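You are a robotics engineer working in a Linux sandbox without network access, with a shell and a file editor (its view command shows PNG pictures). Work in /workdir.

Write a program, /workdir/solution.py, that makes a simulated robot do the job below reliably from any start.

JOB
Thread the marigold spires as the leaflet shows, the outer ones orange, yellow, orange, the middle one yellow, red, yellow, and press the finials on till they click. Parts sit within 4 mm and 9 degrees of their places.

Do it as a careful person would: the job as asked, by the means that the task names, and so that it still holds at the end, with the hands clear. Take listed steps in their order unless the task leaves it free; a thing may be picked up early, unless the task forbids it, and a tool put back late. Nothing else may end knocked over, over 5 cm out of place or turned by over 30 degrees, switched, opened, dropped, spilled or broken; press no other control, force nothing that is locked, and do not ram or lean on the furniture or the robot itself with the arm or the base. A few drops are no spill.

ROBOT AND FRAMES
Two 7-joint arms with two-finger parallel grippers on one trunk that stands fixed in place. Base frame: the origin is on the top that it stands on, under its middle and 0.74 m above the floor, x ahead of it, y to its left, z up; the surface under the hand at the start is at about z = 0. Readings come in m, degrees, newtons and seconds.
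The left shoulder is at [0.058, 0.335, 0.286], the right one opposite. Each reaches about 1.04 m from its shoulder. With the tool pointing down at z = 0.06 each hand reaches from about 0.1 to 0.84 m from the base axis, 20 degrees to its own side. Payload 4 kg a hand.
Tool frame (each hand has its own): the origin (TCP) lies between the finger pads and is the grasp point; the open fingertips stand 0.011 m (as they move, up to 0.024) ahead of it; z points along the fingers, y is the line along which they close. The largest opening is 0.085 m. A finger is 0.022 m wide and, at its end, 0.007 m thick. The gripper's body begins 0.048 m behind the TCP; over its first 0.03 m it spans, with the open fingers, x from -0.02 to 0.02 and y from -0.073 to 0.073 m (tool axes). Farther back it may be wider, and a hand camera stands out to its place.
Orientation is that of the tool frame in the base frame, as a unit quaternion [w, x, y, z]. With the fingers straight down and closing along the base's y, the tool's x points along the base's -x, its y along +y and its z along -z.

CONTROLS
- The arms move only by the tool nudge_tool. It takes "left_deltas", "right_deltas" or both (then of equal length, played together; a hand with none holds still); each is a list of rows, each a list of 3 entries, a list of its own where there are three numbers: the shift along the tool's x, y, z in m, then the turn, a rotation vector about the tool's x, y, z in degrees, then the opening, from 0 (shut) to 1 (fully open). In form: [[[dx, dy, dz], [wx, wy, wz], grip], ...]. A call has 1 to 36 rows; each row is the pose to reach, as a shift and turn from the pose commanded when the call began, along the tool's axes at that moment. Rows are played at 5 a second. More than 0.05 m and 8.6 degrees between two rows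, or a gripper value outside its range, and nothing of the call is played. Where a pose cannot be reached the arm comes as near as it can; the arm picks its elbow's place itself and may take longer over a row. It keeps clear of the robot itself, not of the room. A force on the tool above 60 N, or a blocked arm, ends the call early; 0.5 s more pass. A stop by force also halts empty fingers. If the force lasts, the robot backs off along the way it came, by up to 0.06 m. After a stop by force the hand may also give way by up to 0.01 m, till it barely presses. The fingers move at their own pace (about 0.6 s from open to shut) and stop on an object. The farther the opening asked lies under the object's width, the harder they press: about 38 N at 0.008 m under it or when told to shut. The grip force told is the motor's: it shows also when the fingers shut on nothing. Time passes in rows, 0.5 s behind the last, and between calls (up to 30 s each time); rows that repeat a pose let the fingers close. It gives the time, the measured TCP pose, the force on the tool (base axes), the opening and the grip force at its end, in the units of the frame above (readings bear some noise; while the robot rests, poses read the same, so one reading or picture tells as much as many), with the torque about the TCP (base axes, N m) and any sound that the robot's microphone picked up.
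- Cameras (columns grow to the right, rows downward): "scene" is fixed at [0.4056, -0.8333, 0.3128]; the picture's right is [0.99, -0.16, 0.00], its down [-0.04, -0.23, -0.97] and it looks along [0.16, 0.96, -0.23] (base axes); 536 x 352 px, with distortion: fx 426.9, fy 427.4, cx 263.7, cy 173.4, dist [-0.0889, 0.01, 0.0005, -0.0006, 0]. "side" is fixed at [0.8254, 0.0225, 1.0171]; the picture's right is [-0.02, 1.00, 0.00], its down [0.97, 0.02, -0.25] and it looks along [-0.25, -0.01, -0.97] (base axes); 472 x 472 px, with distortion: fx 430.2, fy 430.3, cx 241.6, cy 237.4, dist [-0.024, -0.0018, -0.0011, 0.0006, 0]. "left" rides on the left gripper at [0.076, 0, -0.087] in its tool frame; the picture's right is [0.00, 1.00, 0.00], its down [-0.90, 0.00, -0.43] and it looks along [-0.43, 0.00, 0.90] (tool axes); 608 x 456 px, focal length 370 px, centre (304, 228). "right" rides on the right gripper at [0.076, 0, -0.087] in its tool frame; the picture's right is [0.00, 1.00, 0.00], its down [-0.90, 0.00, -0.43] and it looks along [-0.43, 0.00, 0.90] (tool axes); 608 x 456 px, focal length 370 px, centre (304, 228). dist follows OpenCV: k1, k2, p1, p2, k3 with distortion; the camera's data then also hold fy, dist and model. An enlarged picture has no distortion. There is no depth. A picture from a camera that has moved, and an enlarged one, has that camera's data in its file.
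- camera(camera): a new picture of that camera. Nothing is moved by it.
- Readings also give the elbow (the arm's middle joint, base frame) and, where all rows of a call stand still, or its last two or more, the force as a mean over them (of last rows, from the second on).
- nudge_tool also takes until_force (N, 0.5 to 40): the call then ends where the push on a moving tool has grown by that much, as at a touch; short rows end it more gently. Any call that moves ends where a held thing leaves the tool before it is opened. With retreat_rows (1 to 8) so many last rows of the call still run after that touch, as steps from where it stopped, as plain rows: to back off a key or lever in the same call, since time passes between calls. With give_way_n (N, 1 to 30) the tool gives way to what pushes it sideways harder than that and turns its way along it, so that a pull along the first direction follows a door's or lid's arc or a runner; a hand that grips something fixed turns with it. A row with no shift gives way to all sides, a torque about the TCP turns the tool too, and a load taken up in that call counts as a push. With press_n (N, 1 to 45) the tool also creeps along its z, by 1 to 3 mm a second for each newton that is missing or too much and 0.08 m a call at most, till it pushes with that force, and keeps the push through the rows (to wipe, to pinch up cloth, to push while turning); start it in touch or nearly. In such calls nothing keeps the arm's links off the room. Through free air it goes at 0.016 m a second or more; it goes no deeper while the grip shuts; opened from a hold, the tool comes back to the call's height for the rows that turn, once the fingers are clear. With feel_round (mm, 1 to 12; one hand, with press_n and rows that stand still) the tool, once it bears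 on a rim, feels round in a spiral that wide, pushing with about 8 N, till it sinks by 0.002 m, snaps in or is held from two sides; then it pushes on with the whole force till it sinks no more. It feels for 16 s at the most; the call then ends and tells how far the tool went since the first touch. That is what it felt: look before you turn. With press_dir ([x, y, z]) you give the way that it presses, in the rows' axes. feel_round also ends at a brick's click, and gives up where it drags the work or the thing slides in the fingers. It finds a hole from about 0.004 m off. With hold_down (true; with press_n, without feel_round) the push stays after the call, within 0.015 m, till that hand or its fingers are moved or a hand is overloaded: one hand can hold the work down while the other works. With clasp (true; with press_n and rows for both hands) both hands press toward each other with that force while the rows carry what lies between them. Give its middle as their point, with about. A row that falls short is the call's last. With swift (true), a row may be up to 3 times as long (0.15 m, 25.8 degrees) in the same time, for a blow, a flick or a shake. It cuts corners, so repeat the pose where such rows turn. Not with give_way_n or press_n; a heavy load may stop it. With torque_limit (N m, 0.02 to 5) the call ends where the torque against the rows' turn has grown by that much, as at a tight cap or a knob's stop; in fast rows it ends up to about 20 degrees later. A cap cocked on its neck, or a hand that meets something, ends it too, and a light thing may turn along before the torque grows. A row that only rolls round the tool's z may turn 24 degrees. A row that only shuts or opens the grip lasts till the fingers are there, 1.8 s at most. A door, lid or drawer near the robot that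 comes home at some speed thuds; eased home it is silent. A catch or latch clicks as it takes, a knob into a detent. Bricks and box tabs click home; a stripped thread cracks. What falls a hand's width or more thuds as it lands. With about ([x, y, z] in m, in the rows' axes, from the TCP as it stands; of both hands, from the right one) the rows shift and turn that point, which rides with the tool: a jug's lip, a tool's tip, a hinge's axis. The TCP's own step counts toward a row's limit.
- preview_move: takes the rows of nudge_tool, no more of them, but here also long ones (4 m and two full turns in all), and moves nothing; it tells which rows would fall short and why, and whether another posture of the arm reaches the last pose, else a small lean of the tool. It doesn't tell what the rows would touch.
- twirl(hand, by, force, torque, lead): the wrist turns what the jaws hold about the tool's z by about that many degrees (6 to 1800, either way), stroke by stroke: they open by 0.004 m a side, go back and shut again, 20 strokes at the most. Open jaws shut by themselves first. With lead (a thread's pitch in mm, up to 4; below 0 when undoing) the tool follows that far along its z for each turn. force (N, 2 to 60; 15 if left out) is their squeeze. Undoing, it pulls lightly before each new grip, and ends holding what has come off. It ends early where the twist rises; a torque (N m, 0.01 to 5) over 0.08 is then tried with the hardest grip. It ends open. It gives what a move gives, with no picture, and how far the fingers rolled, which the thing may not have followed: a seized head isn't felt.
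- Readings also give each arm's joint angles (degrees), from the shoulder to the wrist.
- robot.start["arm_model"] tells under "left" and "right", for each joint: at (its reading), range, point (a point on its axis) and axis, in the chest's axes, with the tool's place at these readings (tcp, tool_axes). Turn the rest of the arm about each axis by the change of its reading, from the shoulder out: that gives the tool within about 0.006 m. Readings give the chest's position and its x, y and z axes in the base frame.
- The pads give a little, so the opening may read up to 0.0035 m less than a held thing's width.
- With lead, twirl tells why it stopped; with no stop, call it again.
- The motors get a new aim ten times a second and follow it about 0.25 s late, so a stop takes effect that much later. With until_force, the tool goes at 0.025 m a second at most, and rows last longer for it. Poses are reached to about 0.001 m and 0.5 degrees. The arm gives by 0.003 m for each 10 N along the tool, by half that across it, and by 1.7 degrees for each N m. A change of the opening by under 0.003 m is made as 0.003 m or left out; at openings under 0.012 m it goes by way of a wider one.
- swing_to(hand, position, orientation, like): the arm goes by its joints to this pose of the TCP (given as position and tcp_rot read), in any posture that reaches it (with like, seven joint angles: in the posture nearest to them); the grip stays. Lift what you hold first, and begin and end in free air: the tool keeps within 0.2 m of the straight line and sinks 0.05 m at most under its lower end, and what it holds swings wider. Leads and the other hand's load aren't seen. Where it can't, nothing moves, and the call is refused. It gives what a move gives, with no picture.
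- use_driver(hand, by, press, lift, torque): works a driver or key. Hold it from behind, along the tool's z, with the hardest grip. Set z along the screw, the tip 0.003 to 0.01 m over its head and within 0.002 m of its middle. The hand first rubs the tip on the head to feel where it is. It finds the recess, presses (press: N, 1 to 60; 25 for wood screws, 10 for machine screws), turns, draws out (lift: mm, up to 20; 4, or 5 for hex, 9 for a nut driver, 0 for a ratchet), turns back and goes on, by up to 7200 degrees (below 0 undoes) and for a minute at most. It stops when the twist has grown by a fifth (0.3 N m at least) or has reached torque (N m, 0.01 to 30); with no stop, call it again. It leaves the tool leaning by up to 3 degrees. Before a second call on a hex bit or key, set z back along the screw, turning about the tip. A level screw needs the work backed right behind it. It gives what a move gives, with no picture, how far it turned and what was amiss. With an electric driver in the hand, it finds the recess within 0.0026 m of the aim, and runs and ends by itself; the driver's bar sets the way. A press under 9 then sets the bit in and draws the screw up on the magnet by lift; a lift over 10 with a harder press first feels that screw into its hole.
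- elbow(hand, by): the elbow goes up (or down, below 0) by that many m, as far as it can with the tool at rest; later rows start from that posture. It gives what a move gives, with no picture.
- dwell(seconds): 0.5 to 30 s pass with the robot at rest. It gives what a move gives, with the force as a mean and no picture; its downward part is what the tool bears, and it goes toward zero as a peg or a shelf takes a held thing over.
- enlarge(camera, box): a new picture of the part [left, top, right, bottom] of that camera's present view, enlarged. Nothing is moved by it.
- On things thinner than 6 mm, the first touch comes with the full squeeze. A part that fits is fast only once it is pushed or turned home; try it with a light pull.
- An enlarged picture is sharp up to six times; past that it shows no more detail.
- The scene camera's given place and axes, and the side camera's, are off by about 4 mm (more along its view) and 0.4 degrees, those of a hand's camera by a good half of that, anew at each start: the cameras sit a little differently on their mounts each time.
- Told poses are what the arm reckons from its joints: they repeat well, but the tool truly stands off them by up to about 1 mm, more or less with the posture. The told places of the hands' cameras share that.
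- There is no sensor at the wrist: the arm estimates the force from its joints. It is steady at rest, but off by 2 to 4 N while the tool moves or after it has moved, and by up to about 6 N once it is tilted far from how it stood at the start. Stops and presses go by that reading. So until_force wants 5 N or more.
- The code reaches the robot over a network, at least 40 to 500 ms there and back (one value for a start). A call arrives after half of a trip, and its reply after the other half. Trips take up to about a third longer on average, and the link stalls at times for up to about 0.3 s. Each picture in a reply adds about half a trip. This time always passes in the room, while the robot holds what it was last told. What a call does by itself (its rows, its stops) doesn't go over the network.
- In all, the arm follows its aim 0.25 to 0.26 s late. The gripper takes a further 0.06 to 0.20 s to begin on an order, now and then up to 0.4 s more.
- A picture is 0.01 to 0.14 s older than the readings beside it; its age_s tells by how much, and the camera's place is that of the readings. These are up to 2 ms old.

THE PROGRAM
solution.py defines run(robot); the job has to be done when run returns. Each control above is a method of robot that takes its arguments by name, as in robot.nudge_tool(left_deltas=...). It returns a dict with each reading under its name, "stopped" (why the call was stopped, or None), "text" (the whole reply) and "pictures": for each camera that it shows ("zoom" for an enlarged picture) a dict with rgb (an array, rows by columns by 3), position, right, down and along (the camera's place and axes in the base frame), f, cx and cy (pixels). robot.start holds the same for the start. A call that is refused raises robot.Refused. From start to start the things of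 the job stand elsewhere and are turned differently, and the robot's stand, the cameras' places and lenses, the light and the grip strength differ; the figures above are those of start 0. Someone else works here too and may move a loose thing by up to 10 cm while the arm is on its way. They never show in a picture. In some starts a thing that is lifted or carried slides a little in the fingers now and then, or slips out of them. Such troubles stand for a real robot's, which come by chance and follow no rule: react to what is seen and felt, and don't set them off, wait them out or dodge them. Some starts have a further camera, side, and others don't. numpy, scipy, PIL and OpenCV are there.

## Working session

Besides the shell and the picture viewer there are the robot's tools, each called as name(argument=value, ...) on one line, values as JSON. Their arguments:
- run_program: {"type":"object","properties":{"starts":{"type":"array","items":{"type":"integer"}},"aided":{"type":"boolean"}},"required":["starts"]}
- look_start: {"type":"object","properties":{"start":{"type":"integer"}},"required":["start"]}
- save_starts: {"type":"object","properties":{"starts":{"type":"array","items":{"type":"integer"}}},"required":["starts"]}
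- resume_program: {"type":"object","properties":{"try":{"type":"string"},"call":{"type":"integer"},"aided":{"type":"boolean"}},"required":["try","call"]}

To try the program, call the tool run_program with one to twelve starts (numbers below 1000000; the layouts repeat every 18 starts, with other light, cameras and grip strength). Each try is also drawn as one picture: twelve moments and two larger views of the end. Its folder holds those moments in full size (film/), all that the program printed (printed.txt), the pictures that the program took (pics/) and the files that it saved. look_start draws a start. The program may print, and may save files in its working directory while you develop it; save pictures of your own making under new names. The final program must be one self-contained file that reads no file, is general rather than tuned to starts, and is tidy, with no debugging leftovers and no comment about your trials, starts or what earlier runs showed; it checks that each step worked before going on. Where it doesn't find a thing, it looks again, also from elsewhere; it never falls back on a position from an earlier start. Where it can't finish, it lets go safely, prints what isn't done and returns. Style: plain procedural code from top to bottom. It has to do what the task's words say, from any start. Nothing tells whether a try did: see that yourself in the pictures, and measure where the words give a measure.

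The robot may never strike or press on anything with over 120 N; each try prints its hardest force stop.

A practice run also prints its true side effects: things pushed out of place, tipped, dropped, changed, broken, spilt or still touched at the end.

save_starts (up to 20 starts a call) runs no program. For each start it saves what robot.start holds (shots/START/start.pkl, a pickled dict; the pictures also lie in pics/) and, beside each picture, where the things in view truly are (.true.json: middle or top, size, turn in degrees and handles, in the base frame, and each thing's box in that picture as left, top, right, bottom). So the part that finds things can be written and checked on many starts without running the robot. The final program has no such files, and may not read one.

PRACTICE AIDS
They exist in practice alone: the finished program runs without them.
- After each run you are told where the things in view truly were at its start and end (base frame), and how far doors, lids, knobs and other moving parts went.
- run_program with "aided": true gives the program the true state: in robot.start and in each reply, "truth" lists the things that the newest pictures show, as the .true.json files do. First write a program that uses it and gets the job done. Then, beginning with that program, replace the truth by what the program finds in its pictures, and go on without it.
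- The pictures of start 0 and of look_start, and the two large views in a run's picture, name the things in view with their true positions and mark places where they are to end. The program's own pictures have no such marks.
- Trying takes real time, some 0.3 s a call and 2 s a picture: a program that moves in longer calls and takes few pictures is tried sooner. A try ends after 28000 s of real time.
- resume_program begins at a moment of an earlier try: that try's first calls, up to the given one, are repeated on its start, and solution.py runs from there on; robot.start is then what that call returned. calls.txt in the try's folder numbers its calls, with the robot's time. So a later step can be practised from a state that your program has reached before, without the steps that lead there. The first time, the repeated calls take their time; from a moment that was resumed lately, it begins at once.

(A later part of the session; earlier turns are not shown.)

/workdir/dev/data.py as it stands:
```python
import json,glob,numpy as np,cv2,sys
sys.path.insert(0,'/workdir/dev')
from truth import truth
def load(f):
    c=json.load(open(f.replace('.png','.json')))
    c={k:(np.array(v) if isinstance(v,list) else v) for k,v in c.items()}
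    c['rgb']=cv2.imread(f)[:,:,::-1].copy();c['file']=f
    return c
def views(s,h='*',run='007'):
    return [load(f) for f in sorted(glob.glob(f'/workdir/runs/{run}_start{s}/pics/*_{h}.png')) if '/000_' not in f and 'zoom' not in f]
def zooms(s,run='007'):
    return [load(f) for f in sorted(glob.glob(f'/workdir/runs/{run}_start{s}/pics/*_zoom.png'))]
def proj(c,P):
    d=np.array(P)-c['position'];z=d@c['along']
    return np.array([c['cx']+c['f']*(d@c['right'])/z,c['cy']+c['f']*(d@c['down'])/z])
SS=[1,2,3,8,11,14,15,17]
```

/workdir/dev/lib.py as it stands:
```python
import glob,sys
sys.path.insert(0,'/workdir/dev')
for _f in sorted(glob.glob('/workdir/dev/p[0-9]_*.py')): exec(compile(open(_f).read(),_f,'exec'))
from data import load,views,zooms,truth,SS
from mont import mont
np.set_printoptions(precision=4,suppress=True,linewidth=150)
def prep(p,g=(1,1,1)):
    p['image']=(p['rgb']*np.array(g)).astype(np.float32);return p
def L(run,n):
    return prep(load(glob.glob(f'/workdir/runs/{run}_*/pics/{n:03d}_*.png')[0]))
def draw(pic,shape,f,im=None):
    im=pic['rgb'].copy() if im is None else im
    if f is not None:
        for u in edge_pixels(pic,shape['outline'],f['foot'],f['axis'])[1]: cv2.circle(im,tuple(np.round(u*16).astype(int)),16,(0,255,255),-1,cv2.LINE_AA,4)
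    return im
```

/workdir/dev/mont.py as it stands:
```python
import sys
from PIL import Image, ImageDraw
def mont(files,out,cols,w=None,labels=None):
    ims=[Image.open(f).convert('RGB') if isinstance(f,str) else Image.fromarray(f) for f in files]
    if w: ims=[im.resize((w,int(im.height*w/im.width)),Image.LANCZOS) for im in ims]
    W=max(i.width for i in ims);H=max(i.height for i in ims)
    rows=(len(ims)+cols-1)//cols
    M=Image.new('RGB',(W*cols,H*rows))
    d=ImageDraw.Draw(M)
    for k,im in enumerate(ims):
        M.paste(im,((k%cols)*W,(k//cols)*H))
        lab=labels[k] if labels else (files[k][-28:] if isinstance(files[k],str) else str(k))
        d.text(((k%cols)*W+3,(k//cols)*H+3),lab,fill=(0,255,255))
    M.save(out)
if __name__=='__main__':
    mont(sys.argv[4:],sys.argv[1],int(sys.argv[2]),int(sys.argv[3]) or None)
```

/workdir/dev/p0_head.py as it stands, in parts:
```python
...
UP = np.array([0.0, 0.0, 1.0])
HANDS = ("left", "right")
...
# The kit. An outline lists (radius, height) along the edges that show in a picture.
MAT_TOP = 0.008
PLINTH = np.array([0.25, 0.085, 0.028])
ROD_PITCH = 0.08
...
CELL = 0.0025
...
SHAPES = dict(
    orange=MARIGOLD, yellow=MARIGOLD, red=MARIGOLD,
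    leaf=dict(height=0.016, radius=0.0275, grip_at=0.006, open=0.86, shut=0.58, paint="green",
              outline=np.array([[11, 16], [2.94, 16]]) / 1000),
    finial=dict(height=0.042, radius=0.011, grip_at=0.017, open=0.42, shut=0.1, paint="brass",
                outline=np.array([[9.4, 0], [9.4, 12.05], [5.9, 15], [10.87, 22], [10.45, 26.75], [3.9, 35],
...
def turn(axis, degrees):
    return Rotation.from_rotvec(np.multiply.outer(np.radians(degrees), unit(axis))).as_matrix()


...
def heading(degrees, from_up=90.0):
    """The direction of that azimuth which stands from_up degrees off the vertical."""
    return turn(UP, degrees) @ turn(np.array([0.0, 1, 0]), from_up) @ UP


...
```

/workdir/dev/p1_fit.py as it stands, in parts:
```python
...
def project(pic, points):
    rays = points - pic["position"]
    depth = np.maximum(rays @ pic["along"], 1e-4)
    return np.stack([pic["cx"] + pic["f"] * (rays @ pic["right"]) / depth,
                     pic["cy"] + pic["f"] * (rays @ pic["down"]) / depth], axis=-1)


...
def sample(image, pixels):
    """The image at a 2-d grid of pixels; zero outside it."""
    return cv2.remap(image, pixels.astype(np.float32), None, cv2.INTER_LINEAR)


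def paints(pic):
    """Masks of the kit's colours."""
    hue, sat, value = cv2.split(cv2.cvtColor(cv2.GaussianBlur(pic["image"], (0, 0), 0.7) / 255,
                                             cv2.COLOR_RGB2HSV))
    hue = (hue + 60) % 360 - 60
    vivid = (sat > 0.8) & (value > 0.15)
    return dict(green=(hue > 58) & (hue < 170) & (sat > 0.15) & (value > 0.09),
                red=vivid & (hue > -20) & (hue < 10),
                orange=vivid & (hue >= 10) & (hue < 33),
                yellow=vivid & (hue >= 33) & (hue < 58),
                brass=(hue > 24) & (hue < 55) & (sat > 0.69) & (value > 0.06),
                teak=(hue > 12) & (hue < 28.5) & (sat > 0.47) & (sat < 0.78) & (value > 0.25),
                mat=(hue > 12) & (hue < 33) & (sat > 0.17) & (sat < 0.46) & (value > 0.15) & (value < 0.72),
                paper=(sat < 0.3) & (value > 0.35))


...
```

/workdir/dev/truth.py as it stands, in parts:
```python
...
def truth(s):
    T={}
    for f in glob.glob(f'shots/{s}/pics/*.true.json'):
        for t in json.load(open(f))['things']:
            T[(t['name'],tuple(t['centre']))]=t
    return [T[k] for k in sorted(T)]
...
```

View /workdir/dev/m1.png

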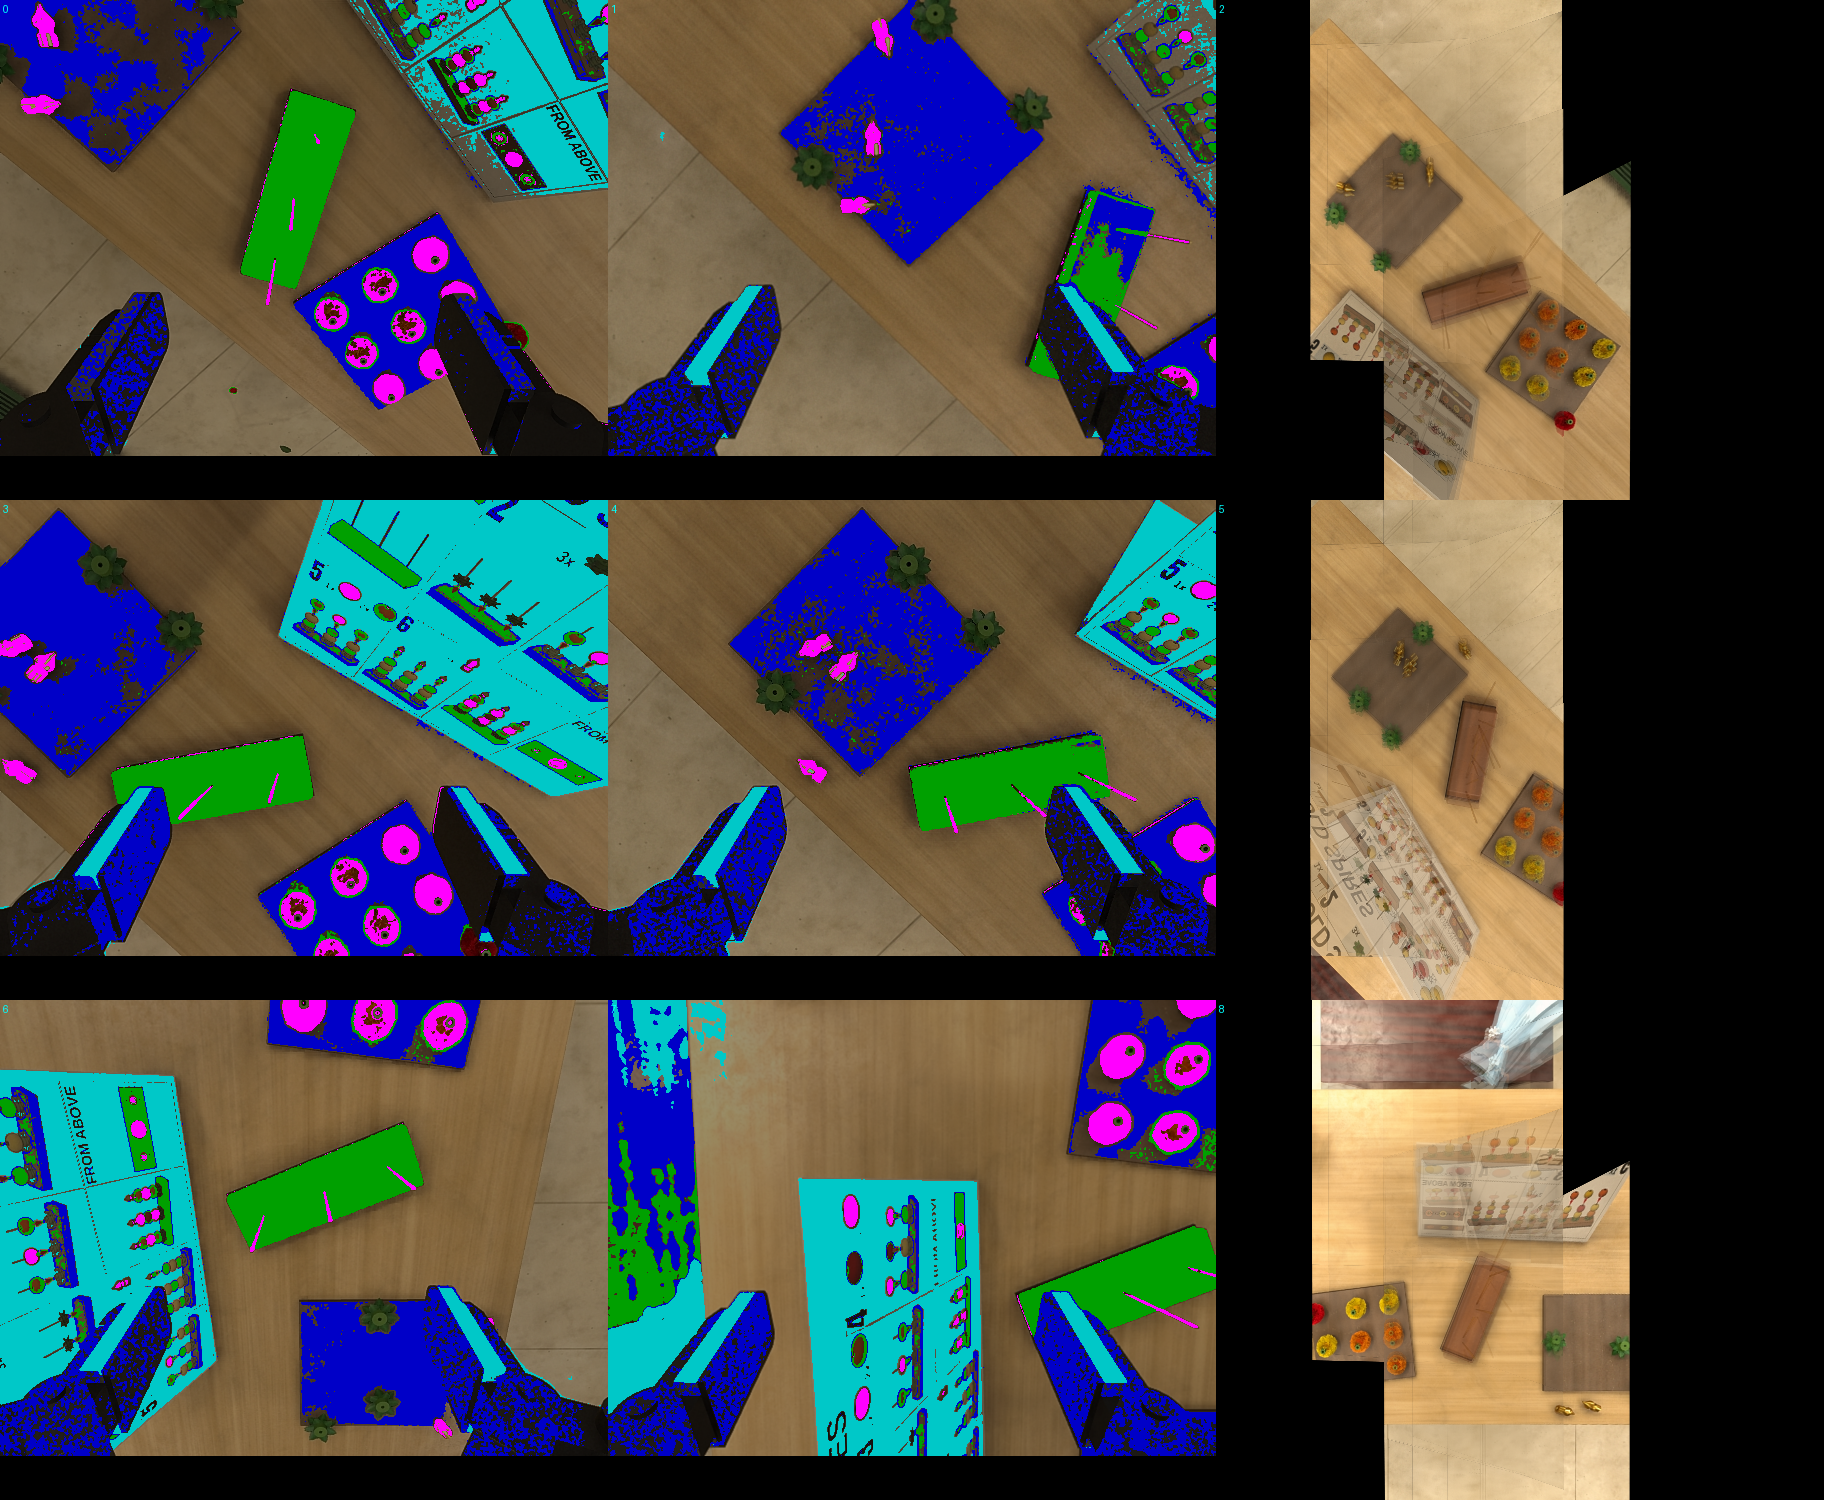

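```bash
cd /workdir/dev; python3 - <<'E'
s=open('p1_fit.py').read()
s=s.replace(''',
                teak=(hue > 12) & (hue < 28.5) & (sat > 0.47) & (sat < 0.78) & (value > 0.25),
                mat=(hue > 12) & (hue < 33) & (sat > 0.17) & (sat < 0.46) & (value > 0.15) & (value < 0.72),
                paper=(sat < 0.3) & (value > 0.35))''',')')
open('p1_fit.py','w').write(s)
s=open('p0_head.py').read()
s=s.replace('''MAT_TOP = 0.008
''','''MAT = np.array([0.24, 0.24, 0.008])
LEAFLET = np.array([0.42, 0.297])
LEAFLET_LEAN = 30.0
''')
open('p0_head.py','w').write(s)
E
cat > p2_bench.py <<'E'
# ---------------------------------------------------------------- reading the bench from several pictures

def colour_gains(pics):
    """Channel gains that give the bench's wood its usual colour."""
    pixels = np.concatenate([pic["rgb"][:280:4, ::4].reshape(-1, 3) for pic in pics]).astype(np.float32)
    hue, sat, value = cv2.cvtColor(pixels[None] / 255, cv2.COLOR_RGB2HSV)[0].T
    wood = pixels[(hue > 22) & (hue < 50) & (sat > 0.38) & (sat < 0.75) & (value > 0.5) & (value < 0.98)]
    if len(wood) < 500:
        return np.ones(3)
    return np.array([1, 0.78, 0.48]) / np.median(wood / wood[:, :1], axis=0)


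def map_cells(z):
    """The cells of a square map of the bench at one height."""
    steps = np.arange(-0.7, 0.7, CELL)
    x, y = np.meshgrid(0.5 + steps, steps)
    return np.dstack([x, y, np.full_like(x, z)])


def top_view(pics, z, trait):
    """How dark, reddish or pale (0 to 1) the bench is at one height, as a mean over the pictures."""
    cells, total = map_cells(z), 0
    for pic in pics:
        red, green, blue = cv2.split(pic["image"] + 1)
        field = dict(dark=(0.9 - green / np.percentile(green[:280], 70)) / 0.3,
                     reddish=(0.76 - green / red) / 0.12, pale=(blue / red - 0.53) / 0.17)[trait]
        layers = np.dstack([np.clip(field, 0, 1), np.ones_like(field)]).astype(np.float32)
        layers[280:, :210] = layers[280:, 398:] = 0
        total = total + sample(layers, project(pic, cells))
    return total[..., 0] / (total[..., 1] + 0.05)


def best_rectangle(field, size, yaws, open_back=False):
    """The rectangle of that size whose sides stand out most on the map: its contrast, middle and yaw."""
    cells, strip, found = map_cells(0), 6, []
    length, width = np.round(np.divide(size[:2], 2 * CELL)).astype(int)
    for yaw in yaws:
        spin = cv2.getRotationMatrix2D((len(field) / 2, len(field) / 2), float(yaw), 1)
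        turned = cv2.warpAffine(field, spin, field.shape)
        sides = []
        for axis, half, window in ((1, length, (strip, 2 * width)), (0, width, (2 * length, strip))):
            mean = cv2.blur(turned, window)
            step = np.roll(mean, strip // 2, axis) - np.roll(mean, -strip // 2, axis)
            sides += [-np.roll(step, half, axis), np.roll(step, -half, axis)]
        sides = sides[:3] if open_back else sides
        score = np.min(sides, axis=0) + np.mean(sides, axis=0)
        _, best, _, pixel = cv2.minMaxLoc(score)
        column, row = cv2.invertAffineTransform(spin) @ [*pixel, 1] - 0.5 * turn(UP, yaw)[:2, :2].sum(axis=1)
        found.append((best, cells[0, 0] + CELL * np.array([column, row, 0]), yaw))
    return max(found, key=lambda rectangle: rectangle[0])


def box(centre, axes, size):
    return dict(centre=centre, axes=axes, half=np.asarray(size) / 2)


def spot_plinth(pics):
    contrast, centre, yaw = best_rectangle(top_view(pics, PLINTH[2], "reddish"), PLINTH, range(0, 180, 2))
    print('plinth %.2f'%contrast,centre,yaw)
    return box(centre + UP * PLINTH[2] / 2, turn(UP, yaw), PLINTH) if contrast > 0.6 else None


def spot_mats(pics):
    field, mats = top_view(pics, MAT[2], "dark"), []
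    for _ in range(2):
        contrast, centre, yaw = best_rectangle(field, MAT, range(0, 90, 2))
        print('mat %.2f'%contrast,centre,yaw)
        if contrast > 0.5:
            mats.append(box(centre + UP * MAT[2] / 2, turn(UP, yaw), MAT))
        field[np.linalg.norm(map_cells(0) - centre, axis=2) < 0.17] = 0
    return mats


def spot_leaflet(pics):
    """The leaning leaflet, found by its lower edge, as a box that takes in the struts behind it."""
    contrast, centre, yaw = best_rectangle(top_view(pics, 0.003, "pale"), (LEAFLET[0], 0.04), range(0, 360, 2), True)
    print('leaflet %.2f'%contrast,centre,yaw)
    if contrast < 0.5:
        return None
    axes = turn(UP, yaw) @ turn(np.array([-1.0, 0, 0]), LEAFLET_LEAN)
    size = np.array([LEAFLET[0], 0.2, LEAFLET[1]])
    return box(centre - 0.02 * heading(yaw + 90) + axes @ (size * [0, 0.5, 0.5]), axes, size)


def disc(radius):
    steps = np.arange(-16, 17) * CELL
    return (np.hypot(*np.meshgrid(steps, steps)) <= radius).astype(np.uint8)


def spot_parts(pics, leaflet):
    """Loose parts: patches of a part's colour and size that two pictures show at the same place."""
    cells = map_cells(0.02)
    views = []
    for pic in pics:
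        normal = leaflet["axes"][:, 1]
        rays = cells - pic["position"]
        share = ((leaflet["centre"] - pic["position"]) @ normal - leaflet["half"][1]) / (rays @ normal + 1e-9)
        hits = (pic["position"] + share[..., None] * rays - leaflet["centre"]) @ leaflet["axes"]
        hidden = (np.abs(hits) < leaflet["half"] + 0.001).all(axis=2) & (share > 0) & (share < 1.05)
        views.append((paints(pic), np.where(hidden[..., None], -1, project(pic, cells))))
    spots = []
    for kind in ("orange", "yellow", "red", "leaf", "finial"):
        core, ring = disc(0.8 * SHAPES[kind]["radius"]), disc(0.04) - disc(0.031)
        paint = SHAPES[kind]["paint"] if kind in ("leaf", "finial") else kind
        scores = []
        for masks, pixels in views:
            patches = cv2.morphologyEx(sample(masks[paint].astype(np.float32), pixels), cv2.MORPH_OPEN,
                                       np.ones((4, 4) if kind == "finial" else (1, 1)))
            scores.append(cv2.filter2D(patches, -1, core / core.sum() - ring / ring.sum()))
        score = cv2.GaussianBlur(np.sort(scores, axis=0)[-2], (0, 0), 1.5)
        peaks = (score > 0.45) & (score == cv2.dilate(score, disc(0.03)))
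        for cell, value in zip(cells[peaks], score[peaks]):
            spots.append(dict(kind=kind, foot=cell * [1, 1, 0] + MAT[2] * UP, axis=UP, score=value))
    parts = []
    for spot in sorted(spots, key=lambda spot: (spot["kind"] == "finial", -spot["score"])):
        if all(np.linalg.norm(spot["foot"] - part["foot"]) > 0.026 for part in parts):
            parts.append(spot)
    return parts


E
cat > t3.py <<'E'
from lib import *
import time,os
os.chdir('/workdir')
ims=[]
def check(s,P):
    t=time.time();pl=spot_plinth(P);M=spot_mats(P);lf=spot_leaflet(P);t1=time.time()
    parts=spot_parts(P,lf or box(np.array([0,0,-5.]),np.eye(3),[.1]*3));t2=time.time()
    T=truth(s%18);msg=[]
    for th in T:
        if 'teak' in th['name']: tp=th;continue
        k='leaf' if 'leaf' in th['name'] else 'finial' if 'finial' in th['name'] else [c for c in('orange','yellow','red') if c in th['name']][0]
        d=[(np.linalg.norm(p['foot'][:2]-th['centre'][:2]),i) for i,p in enumerate(parts) if p['kind']==k]
        if d and min(d)[0]<.02: parts[min(d)[1]]['ok']=min(d)[0]
        else: msg.append('MISS %s %s'%(k,th['centre']))
    print(s,'%.1fs %.1fs'%(t1-t,t2-t1),tp['centre'][:2],tp['yaw'],'maxerr %.3f minscore %.2f'%(max(p.get('ok',0) for p in parts),min(p['score'] for p in parts if 'ok' in p)),msg,['%s %s %.2f'%(p['kind'],p['foot'][:2].round(2),p['score']) for p in parts if 'ok' not in p])
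    X=map_cells(0.008);acc=0;n=0
    for p in P:
        U=project(p,X);w=sample(np.ones((280,608),np.float32),U);acc=acc+sample(p['image'],U)*w[...,None];n=n+w
    im=(acc/np.maximum(n,1)[...,None]).clip(0,255).astype(np.uint8)
    px=lambda Q:((Q-X[0,0])[:,:2]/CELL*16).astype(np.int32)
    for b in [pl]+M:
        if b: cv2.polylines(im,[px(b['centre']+(np.array([[1,1,1],[1,-1,1],[-1,-1,1],[-1,1,1]])*b['half'])@b['axes'].T)],True,(0,255,255),1,cv2.LINE_AA,4)
    if lf: cv2.polylines(im,[px(lf['centre']+(np.array([[1,-1,1],[1,-1,-1],[-1,-1,-1],[-1,-1,1]])*lf['half'])@lf['axes'].T)],True,(0,0,255),1,cv2.LINE_AA,4)
    ims.append(im[60:-60,80:-60])
if __name__=='__main__':
  for s in SS:
    P=[]
    for h in HANDS:
        V=views(s,h);g=colour_gains(V);P+=[prep(v,g) for v in V]
    check(s,P)
  mont(ims,'/workdir/dev/m1.png',4)
E
python3 t3.py
```

```text
plinth 0.99 [ 0.4373 -0.0956  0.    ] 70
mat 1.12 [0.4779 0.1902 0.    ] 4
mat 0.95 [ 0.4788 -0.3887  0.    ] 0
leaflet 1.11 [ 0.2567 -0.0508  0.    ] 94
1 2.6s 1.5s [0.437, -0.096] 70.0 maxerr 0.010 minscore 0.79 [] ['leaf [1.14 0.17] 0.51', 'leaf [ 1.14 -0.06] 0.51', 'leaf [1.14 0.01] 0.51', 'leaf [1.14 0.29] 0.49', 'leaf [1.14 0.23] 0.49', 'leaf [1.14 0.11] 0.49', 'leaf [ 1.14 -0.2 ] 0.49', 'leaf [ 1.14 -0.38] 0.49', 'leaf [ 1.14 -0.15] 0.47']
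plinth 1.08 [0.4236 0.0076 0.    ] 144
mat 1.23 [0.6776 0.2171 0.    ] 36
mat 0.94 [ 0.2828 -0.1872  0.    ] 44
leaflet 0.91 [1.0977 0.3457 0.    ] 116
2 2.7s 1.3s [0.426, 0.006] 145.0 maxerr 0.012 minscore 0.79 [] ['leaf [ 1.14 -0.47] 0.60', 'finial [0.37 0.25] 0.74', 'finial [0.24 0.36] 0.64', 'finial [0.32 0.41] 0.60', 'finial [0.28 0.49] 0.54']
plinth 1.16 [0.5442 0.1079 0.    ] 162
mat 1.00 [0.7364 0.2722 0.    ] 36
mat 0.96 [ 0.3475 -0.1246  0.    ] 44
leaflet 0.83 [ 1.0933 -0.3547  0.    ] 64
3 2.6s 1.2s [0.547, 0.11] 163.0 maxerr 0.008 minscore 0.70 [] ['leaf [ 0.87 -0.34] 0.68', 'leaf [ 0.98 -0.38] 0.52', 'leaf [ 0.99 -0.51] 0.47', 'finial [0.63 0.04] 0.75', 'finial [0.47 0.54] 0.75', 'finial [0.5  0.39] 0.74']
plinth 1.06 [0.4969 0.0066 0.    ] 84
mat 1.27 [ 0.5942 -0.2981  0.    ] 2
mat 0.90 [0.5685 0.2936 0.    ] 8
leaflet 0.90 [ 1.0935 -0.3509  0.    ] 62
8 2.8s 1.4s [0.499, 0.009] 83.0 maxerr 0.010 minscore 0.71 [] ['leaf [ 1.09 -0.29] 0.54', 'finial [0.25 0.13] 0.76', 'finial [ 0.48 -0.11] 0.64']
plinth 1.16 [0.531  0.0042 0.    ] 100
mat 1.05 [0.7231 0.2214 0.    ] 34
mat 0.74 [ 0.3588 -0.1867  0.    ] 44
leaflet 0.78 [ 1.0883 -0.3584  0.    ] 60
11 2.5s 1.3s [0.535, 0.005] 100.0 maxerr 0.009 minscore 0.68 [] ['leaf [ 0.98 -0.57] 0.48', 'leaf [ 1.   -0.64] 0.48', 'finial [0.29 0.24] 0.85', 'finial [0.3  0.18] 0.72', 'finial [0.45 0.6 ] 0.57', 'finial [0.33 0.39] 0.55', 'finial [0.38 0.49] 0.55']
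plinth 1.24 [0.5415 0.1475 0.    ] 112
mat 1.25 [0.8288 0.2363 0.    ] 0
mat 0.77 [0.2693 0.209  0.    ] 84
leaflet 0.89 [ 0.6195 -0.043   0.    ] 184
14 2.0s 1.2s [0.544, 0.149] 112.0 maxerr 0.019 minscore 0.49 ['MISS orange [0.274, 0.293, 0.024]', 'MISS red [0.155, 0.147, 0.024]', 'MISS yellow [0.195, 0.302, 0.024]'] ['orange [ 0.54 -0.69] 0.47', 'finial [ 0.41 -0.67] 0.63']
plinth 1.17 [0.5094 0.0101 0.    ] 132
mat 1.31 [ 0.5778 -0.2673  0.    ] 86
mat 0.97 [0.5586 0.291  0.    ] 4
leaflet 1.00 [ 0.2589 -0.0179  0.    ] 82
15 2.4s 1.5s [0.514, 0.012] -47.0 maxerr 0.017 minscore 0.50 [] []
plinth 0.99 [0.5019 0.0867 0.    ] 154
mat 1.09 [0.7399 0.1984 0.    ] 50
mat 0.97 [ 0.3775 -0.1759  0.    ] 42
leaflet 0.83 [ 1.0966 -0.348   0.    ] 64
17 3.2s 1.4s [0.502, 0.09] 153.0 maxerr 0.012 minscore 0.78 [] ['leaf [ 0.99 -0.64] 0.47', 'finial [0.41 0.32] 0.72', 'finial [0.57 0.  ] 0.69', 'finial [0.3  0.47] 0.67', 'finial [0.35 0.43] 0.61', 'finial [0.23 0.37] 0.61']
```

View /workdir/dev/m1.png

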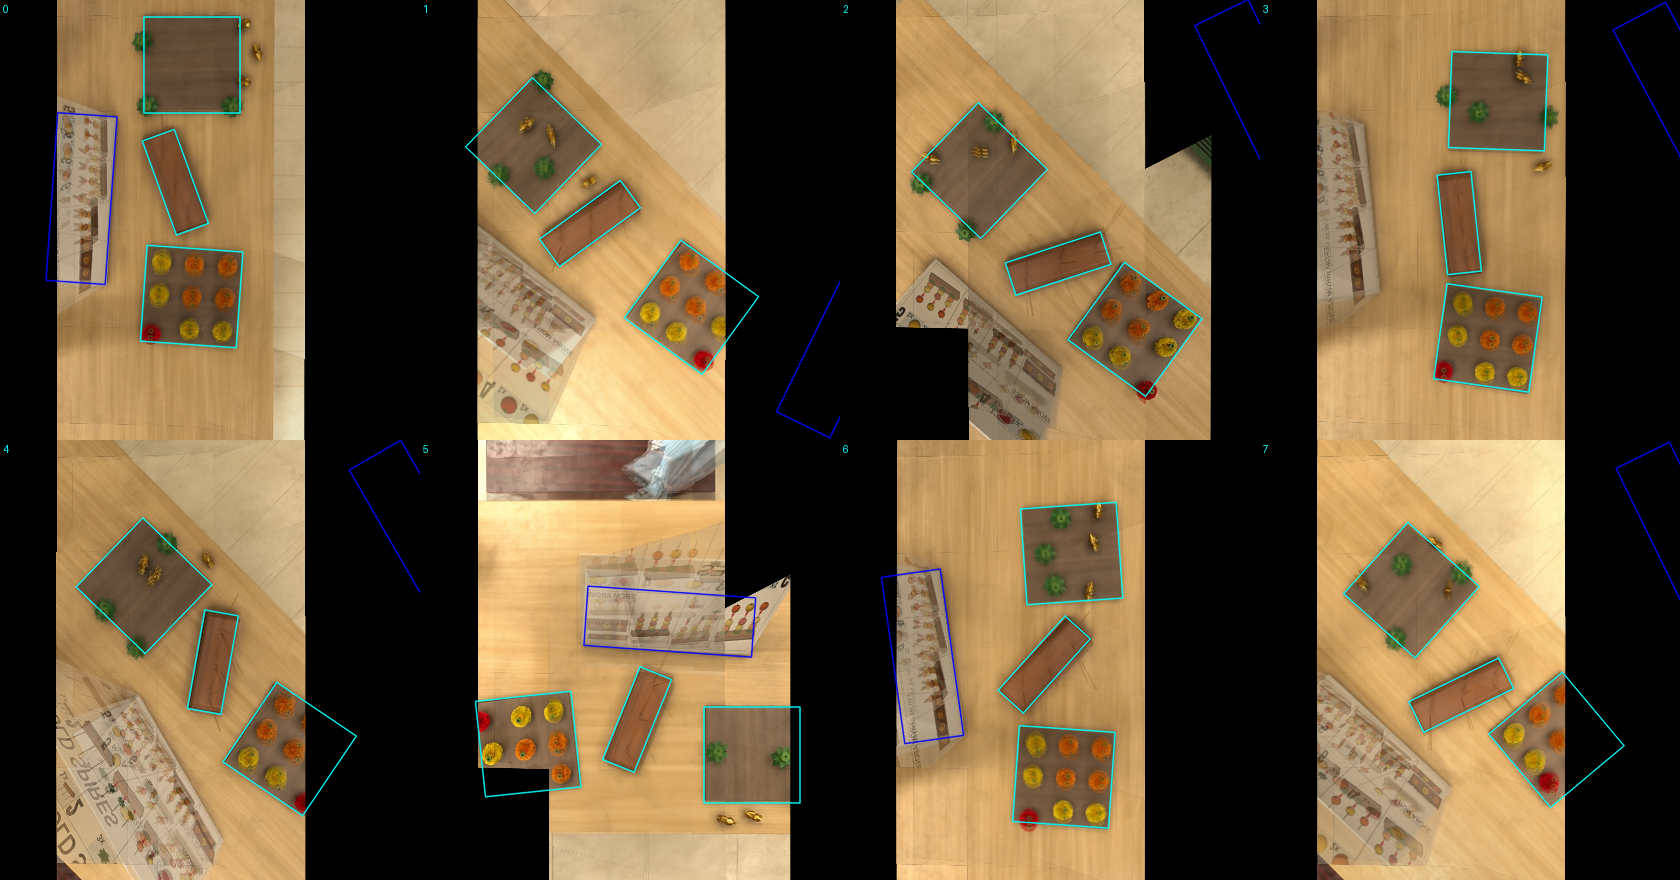

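```bash
cd /workdir; cut -c1-190 runs/006_start0/printed.txt | sed -n '42,64p'; python3 - <<'E'
import pickle
for s in (0,5,9,14):
    d=pickle.load(open(f'shots/{s}/start.pkl','rb'));print(d['chest position'],d['arm_model']['left']['point'][0],d['left_position'],d['right_position'],d['left_opening'])
print([r for r in d['arm_model']['left']['range']], d['pictures']['left'].keys())
E
```

```text
go r [0.4696 0.0461 0.1551] err [ 0.   0.6 11.4] [0.1 0.  0.2] F [2.0, 1.2, 1.1] op 0.0207 37.5 stopped in row 10 (right hand): the force on the tool changed by as mu 
go r [0.4696 0.0467 0.1645] err [0.  0.2 1.8] [ 0.2 -0.1 -0.3] F [1.4, 0.5, 4.2] op 0.0207 37.5  
['stopped', 'text', 'time', 'truth', 'pictures'] 850
go r [0.4696 0.0467 0.1625] err [0.  0.3 3.6] [ 0.2 -0.2 -0.4] F [0.5, -0.6, 7.5] op 0.0207 37.8  
['stopped', 'text', 'time', 'truth', 'pictures'] 853
go r [0.4696 0.0467 0.1605] err [-0.3  0.1  4.8] [ 0.2 -0.3 -0.4] F [0.3, -1.0, 8.8] op 0.0207 37.1  
['stopped', 'text', 'time', 'truth', 'pictures'] 854
go r [0.4696 0.0467 0.1585] err [-0.3  0.1  6.6] [ 0.3 -0.6 -0.3] F [-0.5, -1.4, 12.4] op 0.0207 37.8  
['stopped', 'text', 'time', 'truth', 'pictures'] 855
go r [0.4696 0.0467 0.1565] err [-0.2  0.1  8.6] [ 0.4 -0.7 -0.4] F [-1.2, -1.8, 14.1] op 0.0207 38.1  
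['stopped', 'text', 'time', 'truth', 'pictures'] 856
go r [0.4696 0.0467 0.1545] err [ 1.2 -0.7  9.7] [ 0.5 -0.8 -0.5] F [-0.5, -2.6, 16.7] op 0.0207 38.3  ['heard: snap']
['stopped', 'text', 'time', 'heard', 'truth', 'pictures'] 869
go r [0.4696 0.0467 0.1525] err [ 1.3 -0.7 11.6] [ 0.6 -1.1 -0.6] F [-1.2, -2.6, 19.9] op 0.0207 38.1  
['stopped', 'text', 'time', 'truth', 'pictures'] 855
go r [0.4696 0.0467 0.1505] err [ 1.3 -0.7 13.5] [ 0.8 -1.3 -0.7] F [-2.5, -3.1, 23.2] op 0.0207 37.7  
['stopped', 'text', 'time', 'truth', 'pictures'] 863
go r [0.4696 0.0467 0.1485] err [ 1.3 -0.7 15.5] [ 0.7 -1.5 -0.8] F [-1.2, -3.1, 24.3] op 0.0207 37.7  
['stopped', 'text', 'time', 'truth', 'pictures'] 859
go r [0.4696 0.0467 0.1465] err [ 1.4 -0.6 17.4] [ 0.8 -1.7 -0.8] F [-2.4, -3.9, 27.5] op 0.0207 38.0  
['stopped', 'text', 'time', 'truth', 'pictures'] 864
go r [0.4696 0.0467 0.1445] err [ 1.4 -0.6 16.2] [ 0.7 -1.6 -0.7] F [-2.1, -4.0, 27.5] op 0.0204 37.3  
['stopped', 'text', 'time', 'truth', 'pictures'] 865
[-0.0001, -0.0, 0.2859] [0.06, 0.33, -0.1283] [0.4851, 0.246, 0.2869] [0.4276, -0.1697, 0.2847] 0.0852
[-0.0001, 0.0001, 0.2858] [0.06, 0.33, -0.1283] [0.4179, 0.191, 0.3276] [0.4987, -0.3349, 0.2444] 0.0852
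[0.0001, -0.0001, 0.2857] [0.06, 0.33, -0.1283] [0.3814, 0.2581, 0.3369] [0.4331, -0.1524, 0.3362] 0.085
[0.0001, -0.0, 0.2858] [0.06, 0.33, -0.1283] [0.3989, 0.4266, 0.3519] [0.3763, 0.0097, 0.3028] 0.0851
[[-175.0, 175.0], [-126.0, 126.0], [-175.0, 175.0], [2.0, 145.0], [-175.0, 175.0], [-117.0, 117.0], [-175.0, 175.0]] dict_keys(['position', 'right', 'down', 'along', 'f', 'cx', 'cy', 'age_s', 'rgb'])
```

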